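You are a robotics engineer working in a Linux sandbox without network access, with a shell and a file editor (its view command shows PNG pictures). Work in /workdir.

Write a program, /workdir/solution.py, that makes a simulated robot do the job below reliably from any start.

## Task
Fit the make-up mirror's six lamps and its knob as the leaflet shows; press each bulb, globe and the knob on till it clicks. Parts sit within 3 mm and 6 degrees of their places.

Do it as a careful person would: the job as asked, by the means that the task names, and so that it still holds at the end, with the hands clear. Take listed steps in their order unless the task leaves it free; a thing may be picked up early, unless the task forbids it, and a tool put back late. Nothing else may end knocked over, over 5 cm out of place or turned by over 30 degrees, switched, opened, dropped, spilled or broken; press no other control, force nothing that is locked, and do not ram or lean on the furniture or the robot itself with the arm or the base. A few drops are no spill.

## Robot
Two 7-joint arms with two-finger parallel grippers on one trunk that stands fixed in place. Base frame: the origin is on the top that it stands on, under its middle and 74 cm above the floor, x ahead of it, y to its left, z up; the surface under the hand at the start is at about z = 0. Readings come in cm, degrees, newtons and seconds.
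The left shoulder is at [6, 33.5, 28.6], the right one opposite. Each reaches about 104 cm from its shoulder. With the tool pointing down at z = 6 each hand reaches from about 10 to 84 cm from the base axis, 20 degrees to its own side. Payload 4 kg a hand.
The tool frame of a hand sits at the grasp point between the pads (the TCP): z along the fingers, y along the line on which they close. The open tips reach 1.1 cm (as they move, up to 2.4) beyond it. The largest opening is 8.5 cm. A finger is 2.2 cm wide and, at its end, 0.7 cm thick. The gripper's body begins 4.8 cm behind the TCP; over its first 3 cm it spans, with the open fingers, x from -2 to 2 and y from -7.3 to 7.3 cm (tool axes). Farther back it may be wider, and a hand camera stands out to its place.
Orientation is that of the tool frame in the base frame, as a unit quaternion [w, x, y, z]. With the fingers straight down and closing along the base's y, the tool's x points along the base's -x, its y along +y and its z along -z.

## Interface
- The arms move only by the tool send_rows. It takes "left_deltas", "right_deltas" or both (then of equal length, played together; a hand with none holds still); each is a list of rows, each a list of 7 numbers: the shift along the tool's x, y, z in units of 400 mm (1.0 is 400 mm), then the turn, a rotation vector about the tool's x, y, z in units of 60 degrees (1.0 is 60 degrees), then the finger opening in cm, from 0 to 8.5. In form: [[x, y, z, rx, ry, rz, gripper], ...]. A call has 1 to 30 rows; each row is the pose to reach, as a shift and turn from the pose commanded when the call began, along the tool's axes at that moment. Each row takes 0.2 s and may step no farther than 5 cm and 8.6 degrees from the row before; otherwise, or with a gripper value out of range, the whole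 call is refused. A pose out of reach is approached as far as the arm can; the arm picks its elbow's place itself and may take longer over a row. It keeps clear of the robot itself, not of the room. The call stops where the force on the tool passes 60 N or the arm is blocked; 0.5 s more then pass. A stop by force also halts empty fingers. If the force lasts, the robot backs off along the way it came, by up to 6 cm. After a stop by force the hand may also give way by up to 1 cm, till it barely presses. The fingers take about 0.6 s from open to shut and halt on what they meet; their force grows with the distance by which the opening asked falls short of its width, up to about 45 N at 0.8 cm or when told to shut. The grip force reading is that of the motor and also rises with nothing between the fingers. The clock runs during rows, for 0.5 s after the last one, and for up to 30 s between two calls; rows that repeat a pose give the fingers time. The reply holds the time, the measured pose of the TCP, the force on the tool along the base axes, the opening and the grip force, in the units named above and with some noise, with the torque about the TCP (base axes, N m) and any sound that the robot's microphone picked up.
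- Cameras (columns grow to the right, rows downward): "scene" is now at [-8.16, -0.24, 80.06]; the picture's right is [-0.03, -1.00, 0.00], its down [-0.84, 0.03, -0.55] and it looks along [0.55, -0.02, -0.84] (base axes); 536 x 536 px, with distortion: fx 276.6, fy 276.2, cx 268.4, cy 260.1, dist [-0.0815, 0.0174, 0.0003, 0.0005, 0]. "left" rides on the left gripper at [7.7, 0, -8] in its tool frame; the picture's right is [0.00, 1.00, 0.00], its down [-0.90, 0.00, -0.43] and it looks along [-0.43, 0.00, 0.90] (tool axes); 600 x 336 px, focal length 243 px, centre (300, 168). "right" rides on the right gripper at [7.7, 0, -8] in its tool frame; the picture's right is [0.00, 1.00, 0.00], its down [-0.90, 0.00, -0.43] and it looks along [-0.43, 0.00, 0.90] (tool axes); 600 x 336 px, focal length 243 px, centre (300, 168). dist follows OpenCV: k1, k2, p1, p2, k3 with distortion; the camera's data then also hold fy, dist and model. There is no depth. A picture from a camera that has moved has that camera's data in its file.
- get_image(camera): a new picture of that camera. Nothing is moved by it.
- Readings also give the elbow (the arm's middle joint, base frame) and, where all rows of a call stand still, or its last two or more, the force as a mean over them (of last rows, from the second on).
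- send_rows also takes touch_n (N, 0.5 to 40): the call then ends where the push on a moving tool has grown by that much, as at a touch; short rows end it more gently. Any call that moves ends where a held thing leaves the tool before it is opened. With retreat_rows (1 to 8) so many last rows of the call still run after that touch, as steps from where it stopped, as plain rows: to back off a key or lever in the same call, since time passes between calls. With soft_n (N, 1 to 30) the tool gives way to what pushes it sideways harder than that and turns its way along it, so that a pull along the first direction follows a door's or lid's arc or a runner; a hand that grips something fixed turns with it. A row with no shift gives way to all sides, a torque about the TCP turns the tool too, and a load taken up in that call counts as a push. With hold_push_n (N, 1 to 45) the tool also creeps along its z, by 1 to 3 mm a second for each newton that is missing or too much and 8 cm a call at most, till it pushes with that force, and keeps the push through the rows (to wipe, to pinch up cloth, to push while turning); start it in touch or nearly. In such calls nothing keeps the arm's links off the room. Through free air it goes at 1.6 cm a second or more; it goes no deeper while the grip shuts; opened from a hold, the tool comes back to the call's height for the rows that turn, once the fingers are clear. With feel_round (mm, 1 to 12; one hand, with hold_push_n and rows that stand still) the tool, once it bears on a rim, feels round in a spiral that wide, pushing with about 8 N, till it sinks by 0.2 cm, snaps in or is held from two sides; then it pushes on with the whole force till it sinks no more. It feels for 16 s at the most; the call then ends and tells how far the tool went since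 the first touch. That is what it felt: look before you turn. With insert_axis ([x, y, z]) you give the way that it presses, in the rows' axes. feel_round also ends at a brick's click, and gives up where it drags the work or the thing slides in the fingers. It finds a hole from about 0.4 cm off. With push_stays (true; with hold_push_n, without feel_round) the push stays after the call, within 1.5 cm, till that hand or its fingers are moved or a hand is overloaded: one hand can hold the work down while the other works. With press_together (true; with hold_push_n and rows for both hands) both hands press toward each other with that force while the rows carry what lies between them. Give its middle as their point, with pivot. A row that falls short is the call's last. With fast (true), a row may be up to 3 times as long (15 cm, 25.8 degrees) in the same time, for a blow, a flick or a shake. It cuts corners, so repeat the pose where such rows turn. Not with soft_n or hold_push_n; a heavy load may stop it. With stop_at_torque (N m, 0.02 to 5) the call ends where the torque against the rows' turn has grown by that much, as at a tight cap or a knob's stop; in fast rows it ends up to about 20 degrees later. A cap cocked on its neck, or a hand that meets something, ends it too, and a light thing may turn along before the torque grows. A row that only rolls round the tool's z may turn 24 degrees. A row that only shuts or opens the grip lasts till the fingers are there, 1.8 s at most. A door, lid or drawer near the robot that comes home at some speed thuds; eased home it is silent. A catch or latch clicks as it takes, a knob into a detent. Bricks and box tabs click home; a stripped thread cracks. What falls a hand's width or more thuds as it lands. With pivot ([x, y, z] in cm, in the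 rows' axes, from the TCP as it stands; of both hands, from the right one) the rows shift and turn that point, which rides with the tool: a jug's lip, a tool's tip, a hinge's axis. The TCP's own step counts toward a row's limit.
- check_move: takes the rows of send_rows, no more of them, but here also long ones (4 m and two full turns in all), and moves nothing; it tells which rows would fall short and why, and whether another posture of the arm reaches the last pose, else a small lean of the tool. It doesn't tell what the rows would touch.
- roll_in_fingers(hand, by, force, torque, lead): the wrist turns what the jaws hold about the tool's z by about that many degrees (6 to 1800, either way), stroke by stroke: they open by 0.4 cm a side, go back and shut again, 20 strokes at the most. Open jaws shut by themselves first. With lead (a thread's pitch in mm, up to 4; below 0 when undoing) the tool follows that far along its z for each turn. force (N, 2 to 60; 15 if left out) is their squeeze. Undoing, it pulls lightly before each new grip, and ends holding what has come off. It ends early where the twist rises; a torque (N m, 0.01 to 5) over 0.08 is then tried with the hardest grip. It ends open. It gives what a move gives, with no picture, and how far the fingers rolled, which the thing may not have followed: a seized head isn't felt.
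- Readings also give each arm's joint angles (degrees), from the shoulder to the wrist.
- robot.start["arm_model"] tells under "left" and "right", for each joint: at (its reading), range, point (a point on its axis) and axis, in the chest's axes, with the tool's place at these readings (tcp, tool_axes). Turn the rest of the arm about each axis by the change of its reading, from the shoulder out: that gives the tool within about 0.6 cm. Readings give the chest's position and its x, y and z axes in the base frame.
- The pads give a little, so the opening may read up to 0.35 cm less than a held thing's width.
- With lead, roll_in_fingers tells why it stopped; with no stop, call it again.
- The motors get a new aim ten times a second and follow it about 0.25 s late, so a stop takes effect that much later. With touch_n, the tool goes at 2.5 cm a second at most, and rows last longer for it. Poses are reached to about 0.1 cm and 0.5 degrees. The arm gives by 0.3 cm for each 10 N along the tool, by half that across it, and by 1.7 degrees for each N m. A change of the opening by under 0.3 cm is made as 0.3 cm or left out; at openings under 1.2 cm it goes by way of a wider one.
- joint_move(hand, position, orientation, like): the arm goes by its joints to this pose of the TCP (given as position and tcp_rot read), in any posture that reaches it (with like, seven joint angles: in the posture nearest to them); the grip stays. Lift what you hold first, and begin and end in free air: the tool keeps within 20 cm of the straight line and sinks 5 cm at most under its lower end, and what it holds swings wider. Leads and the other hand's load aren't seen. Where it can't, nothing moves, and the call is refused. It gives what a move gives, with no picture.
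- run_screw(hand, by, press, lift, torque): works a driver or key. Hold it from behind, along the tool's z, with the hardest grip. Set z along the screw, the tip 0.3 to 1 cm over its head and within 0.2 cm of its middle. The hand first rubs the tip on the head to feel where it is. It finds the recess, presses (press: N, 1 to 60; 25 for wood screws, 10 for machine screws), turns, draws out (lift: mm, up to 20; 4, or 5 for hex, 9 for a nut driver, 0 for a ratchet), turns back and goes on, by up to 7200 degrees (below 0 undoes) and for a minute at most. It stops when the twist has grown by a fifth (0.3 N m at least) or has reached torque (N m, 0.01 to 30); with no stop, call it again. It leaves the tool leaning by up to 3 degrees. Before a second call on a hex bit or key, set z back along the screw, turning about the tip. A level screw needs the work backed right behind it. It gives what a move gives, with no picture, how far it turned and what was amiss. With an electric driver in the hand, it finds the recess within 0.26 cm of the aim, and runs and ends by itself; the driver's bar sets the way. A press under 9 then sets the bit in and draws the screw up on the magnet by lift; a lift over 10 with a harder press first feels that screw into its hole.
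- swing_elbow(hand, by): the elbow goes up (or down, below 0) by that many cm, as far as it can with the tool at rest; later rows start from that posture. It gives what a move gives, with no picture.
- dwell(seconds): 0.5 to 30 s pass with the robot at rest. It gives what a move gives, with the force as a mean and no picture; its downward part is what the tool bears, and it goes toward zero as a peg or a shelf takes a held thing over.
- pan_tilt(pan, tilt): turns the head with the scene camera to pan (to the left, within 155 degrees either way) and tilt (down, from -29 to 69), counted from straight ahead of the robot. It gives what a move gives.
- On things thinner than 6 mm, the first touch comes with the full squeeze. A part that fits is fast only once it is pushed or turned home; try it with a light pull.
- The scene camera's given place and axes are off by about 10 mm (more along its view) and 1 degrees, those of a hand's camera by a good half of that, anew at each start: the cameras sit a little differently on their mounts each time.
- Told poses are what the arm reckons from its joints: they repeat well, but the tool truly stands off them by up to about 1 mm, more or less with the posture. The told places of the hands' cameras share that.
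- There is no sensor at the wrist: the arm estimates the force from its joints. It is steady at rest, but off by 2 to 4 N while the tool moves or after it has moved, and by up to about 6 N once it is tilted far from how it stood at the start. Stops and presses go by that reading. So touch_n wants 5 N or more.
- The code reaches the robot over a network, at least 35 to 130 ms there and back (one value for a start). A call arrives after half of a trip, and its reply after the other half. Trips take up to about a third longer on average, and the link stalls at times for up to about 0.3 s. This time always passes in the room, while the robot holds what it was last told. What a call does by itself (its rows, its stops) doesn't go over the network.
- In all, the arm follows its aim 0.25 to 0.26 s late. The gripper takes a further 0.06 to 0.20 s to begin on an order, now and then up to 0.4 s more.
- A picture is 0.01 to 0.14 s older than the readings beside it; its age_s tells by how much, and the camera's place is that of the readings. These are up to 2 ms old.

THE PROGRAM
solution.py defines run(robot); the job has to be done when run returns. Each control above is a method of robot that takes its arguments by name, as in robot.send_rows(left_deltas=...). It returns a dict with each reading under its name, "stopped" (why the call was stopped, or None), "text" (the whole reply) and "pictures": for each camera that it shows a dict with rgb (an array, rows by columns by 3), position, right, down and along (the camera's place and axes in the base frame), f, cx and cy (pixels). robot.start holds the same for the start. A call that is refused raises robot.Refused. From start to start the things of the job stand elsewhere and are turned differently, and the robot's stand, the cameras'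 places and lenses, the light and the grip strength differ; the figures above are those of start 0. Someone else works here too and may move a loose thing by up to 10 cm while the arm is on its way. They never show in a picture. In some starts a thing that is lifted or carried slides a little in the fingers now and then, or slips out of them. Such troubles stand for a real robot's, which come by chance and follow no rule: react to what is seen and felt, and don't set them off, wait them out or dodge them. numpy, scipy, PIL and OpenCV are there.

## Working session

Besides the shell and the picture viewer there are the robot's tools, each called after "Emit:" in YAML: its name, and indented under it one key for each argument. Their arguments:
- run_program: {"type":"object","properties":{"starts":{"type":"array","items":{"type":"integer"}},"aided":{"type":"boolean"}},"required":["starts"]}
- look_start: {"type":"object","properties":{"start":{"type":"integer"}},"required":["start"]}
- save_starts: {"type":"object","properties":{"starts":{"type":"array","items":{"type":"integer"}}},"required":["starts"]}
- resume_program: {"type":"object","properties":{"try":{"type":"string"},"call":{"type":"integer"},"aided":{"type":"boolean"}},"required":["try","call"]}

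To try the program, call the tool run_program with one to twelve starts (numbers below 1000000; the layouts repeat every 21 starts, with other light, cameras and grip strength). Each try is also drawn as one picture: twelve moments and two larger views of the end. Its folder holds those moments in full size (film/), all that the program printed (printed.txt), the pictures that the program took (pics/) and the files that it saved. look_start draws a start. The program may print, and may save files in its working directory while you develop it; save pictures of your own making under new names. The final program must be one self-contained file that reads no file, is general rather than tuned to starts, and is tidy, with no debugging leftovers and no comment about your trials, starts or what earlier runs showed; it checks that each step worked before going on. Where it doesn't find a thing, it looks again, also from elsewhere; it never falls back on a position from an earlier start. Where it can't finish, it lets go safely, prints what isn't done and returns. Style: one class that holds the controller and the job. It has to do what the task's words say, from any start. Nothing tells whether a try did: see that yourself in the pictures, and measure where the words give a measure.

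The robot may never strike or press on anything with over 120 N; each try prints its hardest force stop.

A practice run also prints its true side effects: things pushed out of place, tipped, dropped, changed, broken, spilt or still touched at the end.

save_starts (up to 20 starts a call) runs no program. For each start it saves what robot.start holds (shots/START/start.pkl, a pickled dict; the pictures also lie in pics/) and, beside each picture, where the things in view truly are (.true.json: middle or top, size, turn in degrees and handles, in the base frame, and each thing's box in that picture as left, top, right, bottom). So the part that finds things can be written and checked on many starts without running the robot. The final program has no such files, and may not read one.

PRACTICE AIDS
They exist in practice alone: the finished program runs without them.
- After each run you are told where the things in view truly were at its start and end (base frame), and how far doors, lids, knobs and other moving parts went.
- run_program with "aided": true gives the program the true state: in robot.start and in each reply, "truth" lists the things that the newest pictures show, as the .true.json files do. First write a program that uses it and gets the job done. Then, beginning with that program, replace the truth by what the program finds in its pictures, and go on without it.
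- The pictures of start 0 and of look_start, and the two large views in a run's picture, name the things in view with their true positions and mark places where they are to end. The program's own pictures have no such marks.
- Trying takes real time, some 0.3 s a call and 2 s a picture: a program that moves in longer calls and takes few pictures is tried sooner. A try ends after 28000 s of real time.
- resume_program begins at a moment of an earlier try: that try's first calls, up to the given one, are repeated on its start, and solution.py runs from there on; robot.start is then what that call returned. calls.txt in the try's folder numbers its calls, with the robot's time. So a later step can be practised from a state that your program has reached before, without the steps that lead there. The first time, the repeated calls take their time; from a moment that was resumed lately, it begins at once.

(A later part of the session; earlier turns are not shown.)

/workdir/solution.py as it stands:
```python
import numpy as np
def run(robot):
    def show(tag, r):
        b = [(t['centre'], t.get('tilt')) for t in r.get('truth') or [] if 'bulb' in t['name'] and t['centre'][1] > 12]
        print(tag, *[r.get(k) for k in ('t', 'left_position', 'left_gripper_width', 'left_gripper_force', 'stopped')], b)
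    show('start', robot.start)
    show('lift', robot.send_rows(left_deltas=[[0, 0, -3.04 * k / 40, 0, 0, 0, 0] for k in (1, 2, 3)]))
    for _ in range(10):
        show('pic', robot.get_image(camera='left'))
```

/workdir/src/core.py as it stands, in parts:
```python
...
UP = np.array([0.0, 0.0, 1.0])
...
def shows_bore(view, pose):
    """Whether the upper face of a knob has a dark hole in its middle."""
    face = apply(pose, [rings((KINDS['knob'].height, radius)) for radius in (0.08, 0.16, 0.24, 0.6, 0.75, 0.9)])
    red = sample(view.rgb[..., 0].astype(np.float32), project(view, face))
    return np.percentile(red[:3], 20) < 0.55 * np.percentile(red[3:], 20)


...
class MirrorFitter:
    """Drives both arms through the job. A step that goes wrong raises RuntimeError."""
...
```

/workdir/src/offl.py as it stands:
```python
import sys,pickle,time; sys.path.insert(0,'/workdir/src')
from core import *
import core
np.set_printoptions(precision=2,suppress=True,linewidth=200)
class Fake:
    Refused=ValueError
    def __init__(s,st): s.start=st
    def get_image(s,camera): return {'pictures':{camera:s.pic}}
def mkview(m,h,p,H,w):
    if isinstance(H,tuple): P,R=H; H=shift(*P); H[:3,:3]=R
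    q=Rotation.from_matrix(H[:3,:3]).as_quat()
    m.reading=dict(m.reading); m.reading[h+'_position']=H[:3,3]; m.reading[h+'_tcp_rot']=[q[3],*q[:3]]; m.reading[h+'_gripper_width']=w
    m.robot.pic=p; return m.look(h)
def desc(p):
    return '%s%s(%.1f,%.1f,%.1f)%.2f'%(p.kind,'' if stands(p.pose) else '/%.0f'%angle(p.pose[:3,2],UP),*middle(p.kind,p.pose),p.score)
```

```bash
cd /workdir && sed -n 800,1200p src/core.py; cat mk.sh; ls src runs | head -80
```

```text
            raise RuntimeError(f'the {part.kind} is no longer under the hand')
        pose, part.pose = seen @ inv(part.pose) @ grasp.pose, seen
        self.move(hand, shift(z=over) @ pose)
        if self.feel(hand, pose, step=0.35) and self.aim[hand][2, 3] > pose[2, 3] + 0.2:
            raise RuntimeError(f'the fingers did not get down beside the {part.kind}')
        seen = self.sight(hand, part)
        if seen is not None and norm(middle(part.kind, seen) - middle(part.kind, part.pose)) > 0.5:
            raise RuntimeError(f'the {part.kind} has moved')

    def close_on(self, hand, part, grasp):
        """Shuts the fingers and checks by their width that they hold the part."""
        pinch = grasp.width == BLADE_THICKNESS
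        self.grip(hand, max(0, grasp.width - 0.9))
        for _ in range(6):
            if pinch and self.width(hand) > 0.8:
                self.roll_bulb(hand, part, grasp.opening)
        if abs(self.width(hand) - grasp.width + 0.03) > 0.25:
            self.grip(hand, grasp.opening)
            raise RuntimeError(f'the fingers did not close properly on the {part.kind}')
        part.width, part.grip = self.width(hand), inv(self.tool(hand)) @ part.pose
        if pinch:
            part.grip = shift(*part.grip[:3, 3]) @ turn(y=-90)
        part.grip[1, 3] -= middle(part.kind, part.grip)[1]
        self.parts = [other for other in self.parts if other is not part]
        self.held[hand] = part

    def roll_bulb(self, hand, part, opening):
        """Rolls a lying bulb by one stroke, where the fingers have met the edges of its blade."""
        start, foot, axis = self.aim[hand], part.pose[:3, 3], part.pose[:3, 2]
        back, forth = (shift(*foot + 0.25 * UP) @ turn(*axis * k) @ shift(*-foot) @ start for k in (-13, 13))
        self.grip(hand, opening)
        self.feel(hand, back)
        self.grip(hand, 0)
        if self.width(hand) > 0.8:
            self.feel(hand, forth, touch=12)
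            self.grip(hand, opening)
        self.feel(hand, start, touch=12)
        self.grip(hand, 0)

    def leave_edge(self, hand):
        """Carries a part away from the table's far edge as low as there is room, so that it can't fall off."""
        part, start = self.held[hand], self.aim[hand]
        inward = self.mirror[0, 3] + 5 - part.pose[0, 3]
        body = apply(start, np.r_[hand_points(part.width), apply(part.grip, BODIES[part.kind])])
        for rise, aside in product((1.2, 1.8, 2.6, 3.5), (0, 3, -3, 7, -7)) if inward < -2 else ():
            way = np.linspace([0, 0, rise], [inward, aside, rise], 20)
            if distance(body + way[:, None], self.obstacles()).min() > 0.55:
                self.move(hand, shift(*way[0]) @ start)
                return self.move(hand, shift(*way[-1]) @ start)

    def place_for(self, hand, poses, costs):
        """Of these poses for the held part, the one that suits the hand best, or None."""
        part = self.held[hand]
        best = self.choose(hand, [Record(pose=pose @ inv(part.grip), opening=part.width + 1.3, width=part.width,
                                         cost=cost) for pose, cost in zip(poses, costs)], self.obstacles())
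        return best and best.pose @ part.grip

    def set_down(self, hand, within=()):
        """Puts the held part on a free spot that the named hands reach too, as handily as the grip allows."""
        part = self.held[hand]
        spots = apply(self.mirror, lattice(range(-13, 7), [*range(-50, -21), *range(22, 51)], [0]))
        spots[:, 2] = self.floor(spots)
        strain = [sum(self.strain(arm, downward(*spot + 12 * UP, 180)) for arm in {hand, *within}) for spot in spots]
        ranks = (3 * np.clip(5.5 - distance(spots + 0.3 * UP, self.obstacles()[1:]), 0, None) + strain
                 + 0.03 * norm(spots - self.aim[hand][:3, 3], axis=1) + 2 * (spots[:, 2] == 0))
        poses, costs = [], []
        for best, yaw, pitch in product(np.argsort(ranks)[:90:30], range(0, 360, 30), range(-60, 61, 6)):
            tool = downward(0, 0, 0, yaw) @ turn(y=pitch)
            pose = tool @ part.grip
            lowest = min(apply(pose, BODIES[part.kind])[:, 2].min(), fingertip(part.width) * tool[2, 2] - 1.2 * abs(tool[2, 0]))
            poses.append(shift(*spots[best] - [*middle(part.kind, pose)[:2], lowest]) @ pose)
            pinch = self.strain(hand, downward(*spots[best] + 3 * UP, heading(pose))) if part.kind == 'bulb' else 0
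            costs.append(ranks[best] + awkwardness(part.kind, pose) + 0.05 * abs(pitch) + min(pinch, 10))
        pose = self.place_for(hand, poses, costs)
        if pose is None:
            raise RuntimeError(f'there is no room to put the {part.kind} down')
        self.travel(hand, pose @ inv(part.grip))
        self.lower_and_leave(hand, pose @ inv(part.grip))
        self.unsure = list({*self.unsure, self.nearer(pose)})
        if part.kind == 'knob':
            self.knob_top = pose[:3, 2]

    def lower_and_leave(self, hand, pose):
        """Lowers the held part until it rests, at about this tool pose, and lets go of it."""
        if not self.feel(hand, shift(z=0.8) @ pose):
            self.feel(hand, shift(z=-0.3) @ pose, step=0.15, touch=5)
        self.let_go(hand)
        self.move(hand, self.raised(hand, self.aim[hand]))

    def hand_over(self, giver):
        """Passes a bulb that is pinched by its blade to the other hand, which takes it end on."""
        taker, part, side = OTHER[giver], self.held[giver], SIDE[giver]
        meeting = shift(44, self.mirror[1, 3] + 30 * side, 17) @ turn(x=45 * side) @ turn(z=-90 * side)
        bulb = max((meeting @ turn(z=roll) for roll in (0, 90, 180, 270)),
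                   key=lambda pose: (pose @ inv(part.grip))[:3, 2] @ meeting[:3, 0])
        self.travel(giver, bulb @ inv(part.grip))
        depth = KINDS['bulb'].waist - 1 + fingertip(1.5)
        take = min((meeting @ downward(0, 0, depth, yaw) for yaw in (90, -90)),
                   key=lambda pose: abs(self.posture(taker, pose)[2]))
        self.travel(taker, take @ shift(z=-10), 3.0)
        self.move(taker, take @ shift(z=-3.5))
        if not self.feel(taker, take):
            self.grip(taker, 0)
        if abs(self.width(taker) - 1.52) > 0.25:
            self.grip(taker, 3.0)
            self.move(taker, take @ shift(z=-10))
            raise RuntimeError('the taking hand missed the bulb')
        self.let_go(giver)
        part.width, part.grip = self.width(taker), inv(take) @ bulb
        self.held[taker] = part
        self.move(giver, self.aim[giver] @ shift(z=-7))
        self.park(giver)

    # ------------------------------------------------------------ fitting

    def foot(self, hand):
        """The height of the held part's foot."""
        return (self.tool(hand) @ self.held[hand].grip)[2, 3]

    def follow_slide(self, hand, view):
        """Corrects the grip where the view shows that the held part has slid in the fingers."""
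        part, way = self.held[hand], self.tool(hand)[:3, 2]
        shape, pose, offsets = STANDING[part.kind], self.tool(hand) @ part.grip, np.outer(np.arange(-1.5, 0.7, 0.1), way)
        best = offsets[np.argmax(contrast([view], shape, pose, offsets, 0.15) - 0.05 * norm(offsets, axis=1))]
        seen, score = refine([view], shape, shift(*best) @ pose, np.r_[way, 0, 0, 0][None], 0.15)
        slide = (seen - pose)[:3, 3] @ way
        if score > 0.35 and abs(slide) > 0.3:
            if part.kind == 'bulb':
                raise RuntimeError('the bulb has shifted in the fingers and is taken anew')
            # To the camera, a slide toward the tips looks like one across the pads, which is likelier.
            part.grip = (shift(z=slide) if slide < 0 else shift(0.75 * slide)) @ part.grip

    def seat_offset(self, hand, kind, seat):
        """How far the seat is seen from where it was thought to be, or None where it isn't seen."""
        view = self.look(hand)
        self.follow_slide(hand, view)
        hide(view, apply(self.tool(hand) @ self.held[hand].grip, BODIES[kind]))
        if kind in ('collar', 'bulb'):
            offsets = on_level(view, find_slots(view), SOCKET_TOP) - apply(self.mirror, SOCKETS[seat] + UP * SOCKET_TOP)
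            offsets = offsets[norm(offsets, axis=1) < 0.9]
            return offsets[norm(offsets, axis=1).argmin()] if len(offsets) else None
        if kind == 'globe':
            pose, score = locate([view], STANDING['bulb'], [self.seat('bulb', seat)], 0.75, SLIDE)
            return (pose - self.seat('bulb', seat))[:3, 3] if score > 0.5 else None
        return np.zeros(3)

    def line_up(self, hand, kind, seat):
        """The pose in which the held part is home, from a fresh look at its seat."""
        spins = (0, 180) if kind == 'bulb' else range(0, 360, 15)
        for attempt in range(3):
            home = self.place_for(hand, [self.seat(kind, seat) @ turn(z=spin) for spin in spins], [0] * len(spins))
            if home is None:
                raise RuntimeError(f'the {hand} hand has no room at the seat of the {kind}')
            self.travel(hand, shift(z=3 + attempt) @ home @ inv(self.held[hand].grip) @ shift(-4 - attempt))
            offset = self.seat_offset(hand, kind, seat)
            if offset is not None:
                if norm(offset) > 0.25 and kind != 'globe':
                    self.mirror = shift(*offset) @ self.mirror
                return shift(*offset) @ home
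            if attempt == 1:
                self.find_mirror(hand)
        raise RuntimeError(f'the seat of the {kind} was not seen')

    def insert(self, hand, kind, seat):
        """Lowers the held part into its seat, feeling for the way in where it meets the rim."""
        spec, part = KINDS[kind], self.held[hand]
        inside, above = spec.entry - 0.45, shift(z=spec.entry - spec.home + 0.45)
        for pecks, spiral in ((9, 4), (31, 6)):
            home = self.line_up(hand, kind, seat)
            self.move(hand, self.raised(hand, home @ inv(part.grip)))
            if self.feel(hand, above @ home @ inv(part.grip)):
                continue
            for along, across, twist in PECKS[:pecks if kind == 'bulb' else 1]:
                pose = home @ shift(along, across) @ turn(z=twist) @ inv(part.grip)
                if along or across or twist:
                    self.move(hand, above @ pose)
                self.feel(hand, shift(z=-0.25) @ pose, step=0.15)
                if inside < self.foot(hand) < (spec.entry - 0.1 if kind == 'bulb' else np.inf):
                    self.feel(hand, shift(z=-0.25) @ pose, step=0.15, touch=12)
                if self.foot(hand) > inside and kind != 'bulb':
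                    self.send(hand, [self.aim[hand]] * 3, hold_push_n=10, feel_round=spiral,
                              insert_axis=(-pose[2, :3]).tolist())
                if self.foot(hand) < inside:
                    return
        raise RuntimeError(f'the {kind} would not go in')

    def touch_top(self, hand, kind, place, opening):
        """Sets the fingertips on a part that sits in its seat. Tells how far it stands proud."""
        spec = KINDS[kind]
        pose = shift(*place[:2], spec.home + spec.height + fingertip(opening)) @ self.level(hand)
        self.move(hand, shift(z=max(0, pose[2, 3] + 1.8 - self.aim[hand][2, 3])) @ self.aim[hand], shift(z=1.8) @ pose)
        self.grip(hand, opening)
        if not self.feel(hand, shift(z=0.6) @ pose, touch=6) and not self.feel(hand, shift(z=-0.7) @ pose, 0.15, 5):
            raise RuntimeError(f'the {kind} is not in its seat')
        return self.tool(hand)[2, 3] - pose[2, 3]

    def level(self, hand):
        """The hand's turn about the vertical, with the fingers straight down."""
        return downward(0, 0, 0, np.degrees(np.arctan2(-self.aim[hand][0, 1], self.aim[hand][1, 1])))

    def press(self, hand, limit):
        """Pushes straight down, harder step by step, until there is a click or the force is reached."""
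        contact, rest, clicks = self.tool(hand), self.force(hand), self.clicks
        inward = unit((self.shoulder(hand) - contact[:3, 3])[:2])
        for _ in range(10):
            push = self.force(hand) - rest
            if self.clicks > clicks or push[2] > limit:
                break
            drift = (self.tool(hand) - contact)[:2, 3] - 0.015 * push[:2]
            if not self.send(hand, [shift(*0.1 * inward - 0.7 * drift, -0.45) @ self.aim[hand]] * 2):
                break
        self.move(hand, shift(z=2) @ contact)

    def fit(self, hand, kind, seat):
        """Brings the held part into its seat and presses it home; takes it out again if it won't go."""
        part, clicks = self.held[hand], self.clicks
        try:
            self.insert(hand, kind, seat)
            place = (self.tool(hand) @ part.grip)[:3, 3]
            self.let_go(hand)
        except RuntimeError:
            # A part that slips out right over its seat may well have fallen into it.
            place = self.seat(kind, seat)[:3, 3]
            if self.held[hand] or norm(apply(self.tool(hand), part.grip[:3, 3])[:2] - place[:2]) > 1.2:
                raise
        for _ in range(4):
            proud = self.touch_top(hand, kind, place, 3.1 if kind == 'collar' else 0)
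            if kind != 'collar' and self.clicks == clicks:
                self.press(hand, 10 if proud > 0.6 else 47)
            elif proud > 0.3:
                self.press(hand, 10)
            if proud < 0.3 if kind == 'collar' else self.clicks > clicks:
                self.fitted[kind].add(seat)
                return self.move(hand, self.raised(hand, self.aim[hand]))
        part.pose, part.shape = shift(z=proud) @ self.seat(kind, seat), STANDING[kind]
        grasp = self.plan_grasp(hand, part)
        if grasp:
            self.pick(hand, part, grasp)
        raise RuntimeError(f'the {kind} did not go home')

    # ------------------------------------------------------------ the job

    def open_seats(self, kind):
        """The seats that are ready for such a part and still lack it."""
        ready = {'collar': range(6), 'bulb': self.fitted['collar'], 'globe': self.fitted['bulb'], 'knob': [0]}[kind]
        return [seat for seat in ready if seat not in self.fitted[kind]]

    def route(self, part, seat):
        """The cost of bringing a part to a seat, 500 or more if no hand can, and the hand to pick it up."""
        def effort(hand, point):
            beyond = max(0, -SIDE[hand] * (point[1] - self.mirror[1, 3]))
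            if beyond and point[0] < self.mirror[0, 3] - 14:
                return 500
            return min(10 * self.strain(hand, downward(max(point[0], 38), point[1], 15, 180)), 500) + 0.2 * beyond

        start, goal = part.pose[:3, 3], self.seat(part.kind, seat)[:3, 3]
        passed = part.kind == 'bulb' and not stands(part.pose)
        return min((effort(hand, start) + effort(OTHER[hand] if passed else hand, goal), hand) for hand in SIDE)

    def next_move(self, kind):
        """Shares the parts out among the seats, and fits one of them or makes it easier to take."""
        seats = self.open_seats(kind)
        parts = self.loose(kind)[:len(seats)]
        routes = [[self.route(part, seat) for seat in seats] for part in parts]
        costs = [[cost + 0.002 * norm((part.pose - self.seat(kind, seat))[:2, 3]) ** 2
                  for seat, (cost, _) in zip(seats, row)] for part, row in zip(parts, routes)]
        pairs = [(parts[i], seats[j], *routes[i][j]) for i, j in zip(*linear_sum_assignment(costs))]
        pairs.sort(key=lambda pair: (pair[2] < 8, self.parked(pair[3]), -pair[2]))
        plans = []
        for part, seat, cost, hand in pairs:
            hand = hand if cost < 500 else self.nearer(part.pose)
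            grasp = self.plan_grasp(hand, part)
            if grasp:
                plans.append((grasp.cost + 8 * (cost >= 500), hand, part, grasp, seat if cost < 500 else None))
                if plans[-1][0] < 8:
                    break
        if not plans:
            return self.make_room(pairs[0][0])
        _, hand, part, grasp, seat = min(plans, key=lambda plan: plan[0])
        if not self.pick(hand, part, grasp) or seat is None:
            return self.set_down(hand, SIDE if seat is None else ())
        if not stands(part.pose):
            self.hand_over(hand)
            hand = OTHER[hand]
        self.fit(hand, kind, seat)

    def make_room(self, part):
        """Moves a part that cannot be taken as planned, or else one of its neighbours, to a free spot."""
        hand = self.nearer(part.pose)
        for thing in sorted(self.parts, key=lambda thing: norm((thing.pose - part.pose)[:3, 3]))[:4]:
            grasp = self.plan_grasp(hand, thing)
            if grasp:
                self.pick(hand, thing, grasp)
                return self.set_down(hand)
        raise RuntimeError(f'there is no room to take the {part.kind}')

    def clear_hands(self):
        """Puts down what a hand holds and parks both."""
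        for hand in sorted(SIDE, key=lambda hand: self.held[hand] is not None):
            if self.held[hand]:
                self.set_down(hand)
            self.park(hand)

    def fit_all(self, kind):
        """Fits the parts of one kind. After any trouble the hands are cleared and the table is surveyed anew."""
        spec, searches = KINDS[kind], 0
        self.tallest = max(self.tallest, spec.home + spec.height)
        for _ in range(spec.count + 18):
            if not self.open_seats(kind) or searches > 2:
                return
            try:
                if self.unsure:
                    self.clear_hands()
                    self.take_stock()
                if self.loose(kind):
                    self.next_move(kind)
                else:
                    self.unsure, searches = list(SIDE), searches + 1
            except (RuntimeError, self.robot.Refused) as trouble:
                print('trying again:', trouble)
                self.unsure = list(SIDE)

    def finish(self):
        """Leaves the hands empty and clear, and tells what is and isn't done."""
        try:
            self.clear_hands()
        except (RuntimeError, self.robot.Refused) as trouble:
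            print('while clearing the hands:', trouble)
            for hand in SIDE:
                if self.held[hand]:
                    self.lower_and_leave(hand, shift(z=-self.foot(hand)) @ self.aim[hand])
        missing = {kind: spec.count - len(self.fitted[kind]) for kind, spec in KINDS.items()}
        undone = ', '.join(f'{count} x {kind}' for kind, count in missing.items() if count)
        print(f'not fitted: {undone}' if undone else 'all six lamps and the knob are fitted')

    def run(self):
        try:
            self.clear_hands()
            self.find_mirror('right')
            for hand in ('right', 'left'):
                self.park(OTHER[hand])
                self.calibrate(hand)
            for kind in KINDS:
                self.fit_all(kind)
        except (RuntimeError, self.robot.Refused) as trouble:
            print('giving up:', trouble)
        self.finish()


def run(robot):
    MirrorFitter(robot).run()
#!/bin/bash
cd /workdir
{ cat src/core.py; echo; echo "INJECT = ${1:-0}; SEED = ${2:-0}"; echo "TRACED = 'find_mirror calibrate survey sight pick reach_down roll_bulb set_down hand_over seat_offset follow_slide line_up insert touch_top press fit clear_hands make_room'.split()"; cat src/dev.py; } > solution.py
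python3 -c "import ast;ast.parse(open('solution.py').read())" && echo built
runs:
002_start1
004_start0
005_start0
006_start0
007_start0
008_start0
009_start0
010_start0
011_start1
011_start2
011_start3
011_start4
011_start5
011_start7
012_start17
012_start2
012_start4
013_start2
014_start2
015_start0
015_start1
015_start10
015_start11
015_start12
015_start3
015_start4
015_start5
015_start6
015_start7
015_start8
015_start9
016_start2
017_start11
017_start2
017_start6
017_start8
018_start13
018_start14
018_start15
018_start16
018_start17
018_start18
018_start19
018_start2
018_start20
018_start22
018_start24
018_start31
019_start0
019_start1
019_start14
019_start3
019_start4
019_start5
019_start6
019_start7
020_start0
021_start0

src:
cal011.pkl
core.py
core_mid.py
core_v1.py
core_v2.py
dev.py
offl.py
probe1.py
rv.py
vlab.py
```

```bash
cd /workdir && cat src/dev.py; cat st.py; cat cx.py; cat src/rv.py
```

```text
# ================================================================ development wrapper
import pickle, time, traceback, functools
np.set_printoptions(precision=2, suppress=True, linewidth=250)
_LOG = open('log.txt', 'w')
_DATA = []
def log(*a): print(*a, file=_LOG, flush=True)
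def _mid(kind, pose): return apply(pose, UP * KINDS[kind].height / 2)
def _desc(p): return '%s%s(%.1f,%.1f,%.1f)%.2f' % (p.kind, '' if stands(p.pose) else '/%.0f' % angle(p.pose[:3, 2], UP), *_mid(p.kind, p.pose), p.score)
def _true(reply, kind, c):
    L = [t for t in (reply.get('truth') or []) if kind in t['name']]
    if not L: return ''
    t = min(L, key=lambda t: norm(np.array(t['centre']) - c))
    return 'TRUE-est %s tilt %s yaw %s' % (np.array(t['centre']) - c, t.get('tilt'), t.get('yaw'))
class _Robot:
    def __init__(s, robot):
        s.r = robot; s.start = robot.start; s.Refused = robot.Refused; s.n = 0; s.m = None; s.last = robot.start; s.pics = 0
        s.rng = np.random.default_rng(int(abs(sum(robot.start['left_position']) * 1e4 + sum(robot.start['right_position']) * 100)) + SEED)
        s.plan = {k: (s.rng.integers(1, KINDS[k].count + 1), s.rng.choice([1, 2, 2, 2, 2, 3])) for k in s.rng.choice(list(KINDS), INJECT, replace=False)}
        s.picks = {k: 0 for k in KINDS}; s.cur = None; s.moves = 0; log('PLAN', s.plan)
    def inject(s, k):
        h = 'left' if 'left_deltas' in k else 'right'; part = s.m.held[h]; rows = k[h + '_deltas']
        if not part or len(k) > 1: return
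        if part is not s.cur: s.cur = part; s.picks[part.kind] += 1; s.moves = 0
        if norm(rows[-1][:6]) < 1e-6: return
        s.moves += 1
        if s.plan.get(part.kind) != (s.picks[part.kind], s.moves): return
        i = s.rng.integers(0, len(rows)); rows = (rows + rows[-1:] * 4)[:i + 4]
        k[h + '_deltas'] = rows[:i] + [r[:6] + [part.width + 1.2] for r in rows[i:]]
        return h
    def __getattr__(s, name):
        def call(**k):
            s.n += 1
            drop = INJECT and name == 'send_rows' and s.inject(k)
            try:
                r = getattr(s.r, name)(**k)
                if drop:
                    s.n += 1; h = drop; w = s.m.opening[h]
                    r = dict(s.r.send_rows(**{h + '_deltas': [[0, 0, 0, 0, 0, 0, w]] * 5})); r['stopped'] = 'INJECTED DROP'; log('INJECTED DROP', h)
            except s.Refused as e:
                log('#%d REFUSED' % s.n, name, e); raise
            s.last = r
            say = ' | '.join(l for l in r.get('text', '').split('\n') if l and not l.startswith(('left_', 'right_', 'chest', 'head', 't:', 'left joints', 'right joints', 'truth')))
            say = say.replace("the force on the tool changed by as much as was asked; the commanded pose now lies on the row's line, as far along as the tool got", 'TOUCH')[:300]
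            if name == 'get_image':
                s.pics += 1; h = k['camera']; m = s.m
                if h in SIDE:
                    p = dict(r['pictures'][h]); p.pop('rgb'); part = m.held[h]
                    _DATA.append(dict(n=s.n, k=s.pics, hand=h, pic=p, tool=m.tool(h), width=m.width(h), mount=m.mount[h].copy(), truth=r.get('truth'), stack=list(_STACK),
                                      held=part and (part.kind, part.grip.copy()), mirror=m.mirror))
                    log('  #%d pic %d' % (s.n, s.pics), h, *(('HELD', part.kind, 'tool x', m.tool(h)[:3, 0], _true(r, part.kind, _mid(part.kind, m.tool(h) @ part.grip))) if part else ()))
            else:
                h = k.get('hand') or ('left' if 'left_deltas' in k else 'right')
                w, x, y, z = r[h + '_tcp_rot']; R = Rotation.from_quat([x, y, z, w])
                e = ''
                if name == 'send_rows':
                    row = np.array(k[h + '_deltas'][-1]); G = s.m.aim[h] @ shift(*row[:3] * 40) @ turn(*row[3:6] * 60)
                    e = 'n%d err %s %s' % (len(k[h + '_deltas']), np.array(r[h + '_position']) - G[:3, 3], np.round((R * Rotation.from_matrix(G[:3, :3]).inv()).as_rotvec(degrees=True), 1))
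                log('  #%d %.1f' % (s.n, r['t']), name if name != 'send_rows' else '', h[0], np.array(r[h + '_position']), e, 'F', np.round(r[h + '_wrist_force']).astype(int), 'w', r[h + '_gripper_width'],
                    'j', np.round(r[h + '_joint angles']).astype(int)[[2, 5, 6]], {a: b for a, b in k.items() if 'deltas' not in a} or '', say)
            return r
        return call
_STACK = []
def _trace(name):
    f = getattr(MirrorFitter, name)
    @functools.wraps(f)
    def g(self, *a, **k):
        def show(x):
            if isinstance(x, Record): return _desc(x) if hasattr(x, 'kind') else 'grasp(%s open %.1f tilt %.0f cost %.1f)' % (x.pose[:3, 3], x.opening, np.degrees(np.arccos(min(1, -x.pose[2, 2]))), x.cost) if hasattr(x, 'opening') else ''
            if isinstance(x, np.ndarray): return str(x[:3, 3] if x.shape == (4, 4) else x)
            if isinstance(x, tuple): return ' '.join(map(show, x))
            return '%.2f' % x if isinstance(x, float) else str(x)
        log('>' * (len(_STACK) + 1), name, *map(show, a)); _STACK.append(name)
        if name == 'follow_slide': g0 = self.held[a[0]].grip.copy()
        try: r = f(self, *a, **k)
        except Exception as e:
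            log('!!', name, repr(e)); raise
        finally: _STACK.pop()
        if name == 'survey': log('   parts', len(self.parts), *map(_desc, self.parts), '\n   trays', *[show(t) for t in self.trays.values()], 'leaflet', *[show(t) for t in self.leaflet.values()])
        elif name == 'calibrate': log('   mount', self.mount[a[0]][:3, 3], rotation_vector(self.mount[a[0]]), 'mirror', self.mirror[:2, 3], rotation_vector(self.mirror)[2].round(2))
        elif name == 'sight' and r is None: log('   = NOT SEEN')
        elif name == 'follow_slide':
            if norm(g0 - self.held[a[0]].grip) > 1e-6: log('   = SLID', (self.held[a[0]].grip - g0)[:3, 3])
        elif name == 'sight': log('   = moved', (r - a[1].pose)[:2, 3], 'turned %.1f' % norm(rotation_vector(r @ inv(a[1].pose))), _true(self.robot.last, a[1].kind, _mid(a[1].kind, r)))
        elif r is not None: log('   =', name, show(r))
        return r
    setattr(MirrorFitter, name, g)
for _n in TRACED:
    if hasattr(MirrorFitter, _n): _trace(_n)
def run(robot):
    global print
    real = print
    def print(*a, **k):
        if 'file' in k: return real(*a, **k)
        real('PRINT', *a, file=_LOG, flush=True); real(*a)
    r = _Robot(robot); m = r.m = MirrorFitter(r)
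    try: m.run()
    except Exception:
        log(traceback.format_exc()); real(traceback.format_exc()[-400:])
    pickle.dump(_DATA, open('data.pkl', 'wb'))
    real('t', m.reading['t'], 'calls', r.n, 'clicks', m.clicks)
import sys,re,glob,numpy as np
for d in sorted(glob.glob('runs/%s_start*'%sys.argv[1]),key=lambda d:int(d.split('start')[1])):
    print('==',d)
    for n,l in enumerate(open(d+'/log.txt'),1):
        if 'HELD' in l and 'TRUE' in l:
            v=np.array(re.search(r'TRUE-est \[(.*?)\]',l).group(1).split(),float); t=float(re.search(r'tilt (\S+)',l).group(1))
            if (np.abs(v).max()>.2 or t>2) and np.abs(v).max()<3: print(n,l.strip()[:150])
        elif re.search('left the tool|thud|crack|feel_round|roll_in|REFUSED|INJECTED|other arm|blocked|60 N',l): print(n,re.sub(r'err \[.*?\] \[.*?\]| j \[.*?\]','',l.strip())[:190])
import sys,re,glob
# usage: cx.py run from to   |  cx.py run f k (k-th failure: from the last top-level step on)
d=glob.glob('runs/%s'%sys.argv[1])[0]; L=open(d+'/log.txt').read().split('\n')
def show(a,b):
    for n in range(a,b):
        l=L[n]
        if l.startswith('>> sight') or (l.startswith('!!') and L[n-1].startswith('!!')): continue
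        l=re.sub(r' j \[.*?\]|stops so far.*?N|; the commanded pose.*|np.float64','',l); l=re.sub(r'\s+',' ',l).replace('[ ','[').replace("{'touch_n': ","{t").replace('stopped in row','stop')
        print(n+1,l[:200])
if sys.argv[2]=='f':
    F=[n for n,l in enumerate(L) if l.startswith('PRINT trying')]
    for k in sys.argv[3:]:
        b=F[int(k)]; a=max(n for n in range(b) if L[n].startswith('> pick')); show(a,b); print()
else: show(int(sys.argv[2])-1,int(sys.argv[3]))
import sys,glob,os; sys.path.insert(0,'/workdir/src'); sys.path.insert(0,'/workdir')
from offl import *
from PIL import Image, ImageDraw
class Run:
    def __init__(s,d):
        if not os.path.isdir(d): d='/workdir/runs/'+d
        s.d=d; s.start=int(d.split('start')[-1])
        s.files=[f for f in sorted(glob.glob(d+'/pics/*.png'),key=lambda f:int(os.path.basename(f).split('_')[0])) if not os.path.basename(f).startswith('000')]
        s.D={e['k']:e for e in pickle.load(open(d+'/data.pkl','rb'))} if os.path.exists(d+'/data.pkl') else {}
    def rgb(s,k): return np.array(Image.open(s.files[k-1]).convert('RGB'))
    def fitter(s): return MirrorFitter(Fake(pickle.load(open(f'/workdir/shots/{s.start%21}/start.pkl','rb'))))
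    def view(s,k,m=None,held=False):
        e=s.D[k]; m=m or s.fitter(); m.mount[e['hand']]=e['mount']; m.mirror=e['mirror']
        m.held[e['hand']]=Record(kind=e['held'][0],grip=e['held'][1]) if held and e['held'] else None
        return mkview(m,e['hand'],dict(e['pic'],rgb=s.rgb(k)),e['tool'],e['width'])
def sheet(ims,out,cols=3,scale=1,labels=None):
    ims=[Image.fromarray(i) if isinstance(i,np.ndarray) else i for i in ims]
    ims=[i.resize((int(i.width*scale),int(i.height*scale)),Image.LANCZOS) for i in ims]
    w,h=max(i.width for i in ims),max(i.height for i in ims); S=Image.new('RGB',(w*cols,h*-(-len(ims)//cols)))
    for n,i in enumerate(ims):
        if labels: ImageDraw.Draw(i).text((3,3),str(labels[n]),fill=(255,0,0))
        S.paste(i,(n%cols*w,n//cols*h))
    S.save(out)
def overlay(view,shape,pose,zoom=4,half=(70,60),centre=None,img=None):
    c=project(view,apply(pose,np.concatenate([p[3] for p in shape])).mean(0)) if centre is None else centre
    x0=int(np.clip(c[0]-half[0],0,600-2*half[0])); y0=int(np.clip(c[1]-half[1],0,336-2*half[1]))
    src=view.rgb if img is None else img
    im=(src*(0.6+0.4*view.free[...,None])).astype(np.uint8)[y0:y0+2*half[1],x0:x0+2*half[0]]
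    im=np.ascontiguousarray(cv2.resize(im,None,fx=zoom,fy=zoom,interpolation=cv2.INTER_CUBIC))
    for v,col,pts,nrm,sc in outlines([view],shape,pose):
        for p in (project(v,pts)-[x0,y0]+.5)*zoom: cv2.circle(im,(int(p[0]),int(p[1])),1,(255,0,0),-1)
    return im
if __name__=='__main__':
    r=Run(sys.argv[1]); ks=list(map(int,sys.argv[2:])); sheet([r.rgb(k) for k in ks],'/workdir/v/s.png',min(len(ks),2 if len(ks)<=4 else 3),1,ks)
```

```bash
cd /workdir && sed -i 's/< 0.55 \* np.percentile(red\[3:\], 20)/< 0.7 * np.percentile(red[3:], 20)/' src/core.py && grep -n "percentile(red" src/core.py && ./mk.sh && cat >> solution.py <<'EOF'
_init = MirrorFitter.__init__
def _new_init(self, robot):
    _init(self, robot); self.knob_top = -UP
MirrorFitter.__init__ = _new_init
_fa = MirrorFitter.fit_all
MirrorFitter.fit_all = lambda self, kind: _fa(self, kind) if kind == 'knob' else None
EOF
```

```text
270:    return np.percentile(red[:3], 20) < 0.7 * np.percentile(red[3:], 20)
built
```

Emit:
run_program:
  starts: [7,3,12]
  aided: true

```text
start 7: the program ran to its end; ended at 1225 s after 725 calls; force stops 0; side effects: none; picture: runs/022_start7/film.png
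truly, at the start (base frame, cm): lamp collar middle [37.2, -38.1, 1.0], turned 90.0 degrees; lamp collar middle [44.7, -38.1, 1.0], turned 90.0 degrees; lamp collar middle [52.2, -38.0, 1.0], turned 90.0 degrees; lamp collar middle [44.1, 32.9, 1.0], turned 115.0 degrees; lamp collar middle [38.6, 40.6, 0.5], turned -149.0 degrees; lamp collar middle [46.0, 41.3, 0.5], turned -20.0 degrees; plug-in bulb middle [29.2, -45.2, 0.8], turned -69.0 degrees; opal globe middle [37.2, -45.5, 3.2], turned 90.0 degrees; plug-in bulb middle [44.7, -31.9, 2.6], turned -180.0 degrees; opal globe middle [44.7, -45.5, 3.2], turned 90.0 degrees; plug-in bulb middle [52.2, -31.8, 2.6], turned -180.0 degrees; opal globe middle [52.2, -45.4, 3.2], turned 90.0 degrees; plug-in bulb middle [36.5, 19.3, 2.6], turned 180.0 degrees; opal globe middle [36.5, 32.9, 3.2], turned 90.0 degrees; plug-in bulb middle [60.3, 30.7, 1.3], turned -29.0 degrees; opal globe middle [56.7, 41.1, 2.7], turned -77.0 degrees
truly, at the end (base frame, cm): lamp collar middle [37.2, -38.1, 1.0], turned 90.0 degrees; lamp collar middle [44.7, -38.1, 1.0], turned 90.0 degrees; lamp collar middle [52.2, -38.0, 1.0], turned 90.0 degrees; lamp collar middle [44.1, 32.9, 1.0], turned 115.0 degrees; lamp collar middle [38.6, 40.6, 0.5], turned -149.0 degrees; lamp collar middle [46.0, 41.3, 0.5], turned -20.0 degrees; plug-in bulb middle [29.2, -45.2, 0.8], turned -69.0 degrees; opal globe middle [37.2, -45.5, 3.2], turned 90.0 degrees; plug-in bulb middle [44.7, -31.9, 2.6], turned -180.0 degrees; opal globe middle [44.7, -45.5, 3.2], turned 90.0 degrees; plug-in bulb middle [52.2, -31.8, 2.6], turned -180.0 degrees; opal globe middle [52.2, -45.4, 3.2], turned 90.0 degrees; plug-in bulb middle [36.5, 19.3, 2.6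], turned 180.0 degrees; opal globe middle [36.5, 32.9, 3.2], turned 90.0 degrees; plug-in bulb middle [60.3, 30.7, 1.3], turned -29.0 degrees; opal globe middle [56.7, 41.1, 2.7], turned -77.0 degrees
trying again: the knob did not go home
trying again: the knob did not go home
trying again: the knob would not go in
trying again: the knob is not in its seat
trying again: the knob is upside down
trying again: the knob is upside down
trying again: the fingers did not close properly on the knob
trying again: the fingers did not close properly on the knob
not fitted: 6 x collar, 6 x bulb, 6 x globe
t 1224.8 calls 725 clicks 1

start 3: the program ran to its end; ended at 433 s after 233 calls; force stops 0; side effects: none; picture: runs/022_start3/film.png
truly, at the start (base frame, cm): lamp collar middle [36.5, -37.5, 1.0], turned 90.0 degrees; lamp collar middle [44.0, -37.5, 1.0], turned 90.0 degrees; lamp collar middle [51.5, -37.5, 1.0], turned 90.0 degrees; lamp collar middle [46.1, 23.3, 1.0], turned -67.0 degrees; lamp collar middle [39.5, 41.3, 0.5], turned -126.0 degrees; lamp collar middle [57.6, 25.7, 1.0], turned 20.0 degrees; plug-in bulb middle [36.5, -31.3, 2.6], turned -180.0 degrees; opal globe middle [36.5, -44.9, 3.2], turned 90.0 degrees; plug-in bulb middle [44.0, -31.3, 2.6], turned 180.0 degrees; opal globe middle [44.0, -44.9, 3.2], turned 90.0 degrees; plug-in bulb middle [51.5, -31.3, 2.6], turned -180.0 degrees; opal globe middle [51.5, -44.9, 3.2], turned 90.0 degrees; plug-in bulb middle [20.8, 21.7, 0.8], turned 11.0 degrees; opal globe middle [36.5, 32.9, 3.2], turned 90.0 degrees; plug-in bulb middle [59.1, 19.1, 1.3], turned 109.0 degrees; opal globe middle [44.0, 32.9, 3.2], turned 90.0 degrees
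truly, at the end (base frame, cm): lamp collar middle [36.5, -37.5, 1.0], turned 90.0 degrees; lamp collar middle [44.0, -37.5, 1.0], turned 90.0 degrees; lamp collar middle [51.5, -37.5, 1.0], turned 90.0 degrees; lamp collar middle [46.1, 23.3, 1.0], turned -67.0 degrees; lamp collar middle [39.5, 41.3, 0.5], turned -126.0 degrees; lamp collar middle [57.6, 25.7, 1.0], turned 20.0 degrees; plug-in bulb middle [36.5, -31.3, 2.6], turned -180.0 degrees; opal globe middle [36.5, -44.9, 3.2], turned 90.0 degrees; plug-in bulb middle [44.0, -31.3, 2.6], turned 180.0 degrees; opal globe middle [44.0, -44.9, 3.2], turned 90.0 degrees; plug-in bulb middle [51.5, -31.3, 2.6], turned -180.0 degrees; opal globe middle [51.5, -44.9, 3.2], turned 90.0 degrees; plug-in bulb middle [20.8, 21.7, 0.8], turned 11.0 degrees; opal globe middle [36.5, 32.9, 3.2], turned 90.0 degrees; plug-in bulb middle [59.1, 19.1, 1.3], turned 109.0 degrees; opal globe middle [44.0, 32.9, 3.2], turned 90.0 degrees
not fitted: 6 x collar, 6 x bulb, 6 x globe, 1 x knob
t 433.2 calls 233 clicks 0

start 12: the program ran to its end; ended at 1024 s after 599 calls; force stops 0; side effects: none; picture: runs/022_start12/film.png
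truly, at the start (base frame, cm): lamp collar middle [36.1, -38.6, 1.0], turned 91.0 degrees; lamp collar middle [43.6, -38.5, 1.0], turned 91.0 degrees; lamp collar middle [51.1, -38.5, 1.0], turned 91.0 degrees; lamp collar middle [39.2, 41.3, 0.5], turned -10.0 degrees; lamp collar middle [58.5, 41.3, 0.5], turned 70.0 degrees; lamp collar middle [34.7, 25.4, 1.0], turned 2.0 degrees; plug-in bulb middle [36.0, -32.4, 2.6], turned -179.0 degrees; opal globe middle [36.2, -46.0, 3.2], turned 91.0 degrees; plug-in bulb middle [43.5, -32.3, 2.6], turned -179.0 degrees; opal globe middle [43.7, -45.9, 3.2], turned 91.0 degrees; plug-in bulb middle [51.0, -32.3, 2.6], turned -179.0 degrees; opal globe middle [51.2, -45.9, 3.2], turned 91.0 degrees; plug-in bulb middle [36.5, 19.3, 2.6], turned 180.0 degrees; opal globe middle [36.5, 32.9, 3.2], turned 90.0 degrees; plug-in bulb middle [55.2, 17.1, 1.3], turned -83.0 degrees; opal globe middle [44.6, 27.9, 3.2], turned -16.0 degrees
truly, at the end (base frame, cm): lamp collar middle [36.1, -38.6, 1.0], turned 91.0 degrees; lamp collar middle [43.6, -38.5, 1.0], turned 91.0 degrees; lamp collar middle [51.1, -38.5, 1.0], turned 91.0 degrees; lamp collar middle [39.2, 41.3, 0.5], turned -10.0 degrees; lamp collar middle [58.5, 41.3, 0.5], turned 70.0 degrees; lamp collar middle [34.7, 25.4, 1.0], turned 2.0 degrees; plug-in bulb middle [36.0, -32.4, 2.6], turned -179.0 degrees; opal globe middle [36.2, -46.0, 3.2], turned 91.0 degrees; plug-in bulb middle [43.5, -32.3, 2.6], turned -179.0 degrees; opal globe middle [43.7, -45.9, 3.2], turned 91.0 degrees; plug-in bulb middle [51.0, -32.3, 2.6], turned -179.0 degrees; opal globe middle [51.2, -45.9, 3.2], turned 91.0 degrees; plug-in bulb middle [36.5, 19.3, 2.6], turned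 180.0 degrees; opal globe middle [36.5, 32.9, 3.2], turned 90.0 degrees; plug-in bulb middle [55.2, 17.1, 1.3], turned -83.0 degrees; opal globe middle [44.6, 27.9, 3.2], turned -16.0 degrees
trying again: the fingers did not get down beside the knob
trying again: the fingers did not close properly on the knob
trying again: the fingers did not close properly on the knob
trying again: the knob has moved
trying again: the fingers did not close properly on the knob
trying again: the fingers did not close properly on the knob
trying again: the fingers did not close properly on the knob
trying again: the knob is upside down
trying again: the knob has moved
trying again: the knob has moved
trying again: the knob did not go home
trying again: the knob is upside down
trying again: the knob has moved
trying again: the fingers did not close properly on the knob
not fitted: 6 x collar, 6 x bulb, 6 x globe, 1 x knob
t 1023.8 calls 599 clicks 0
```

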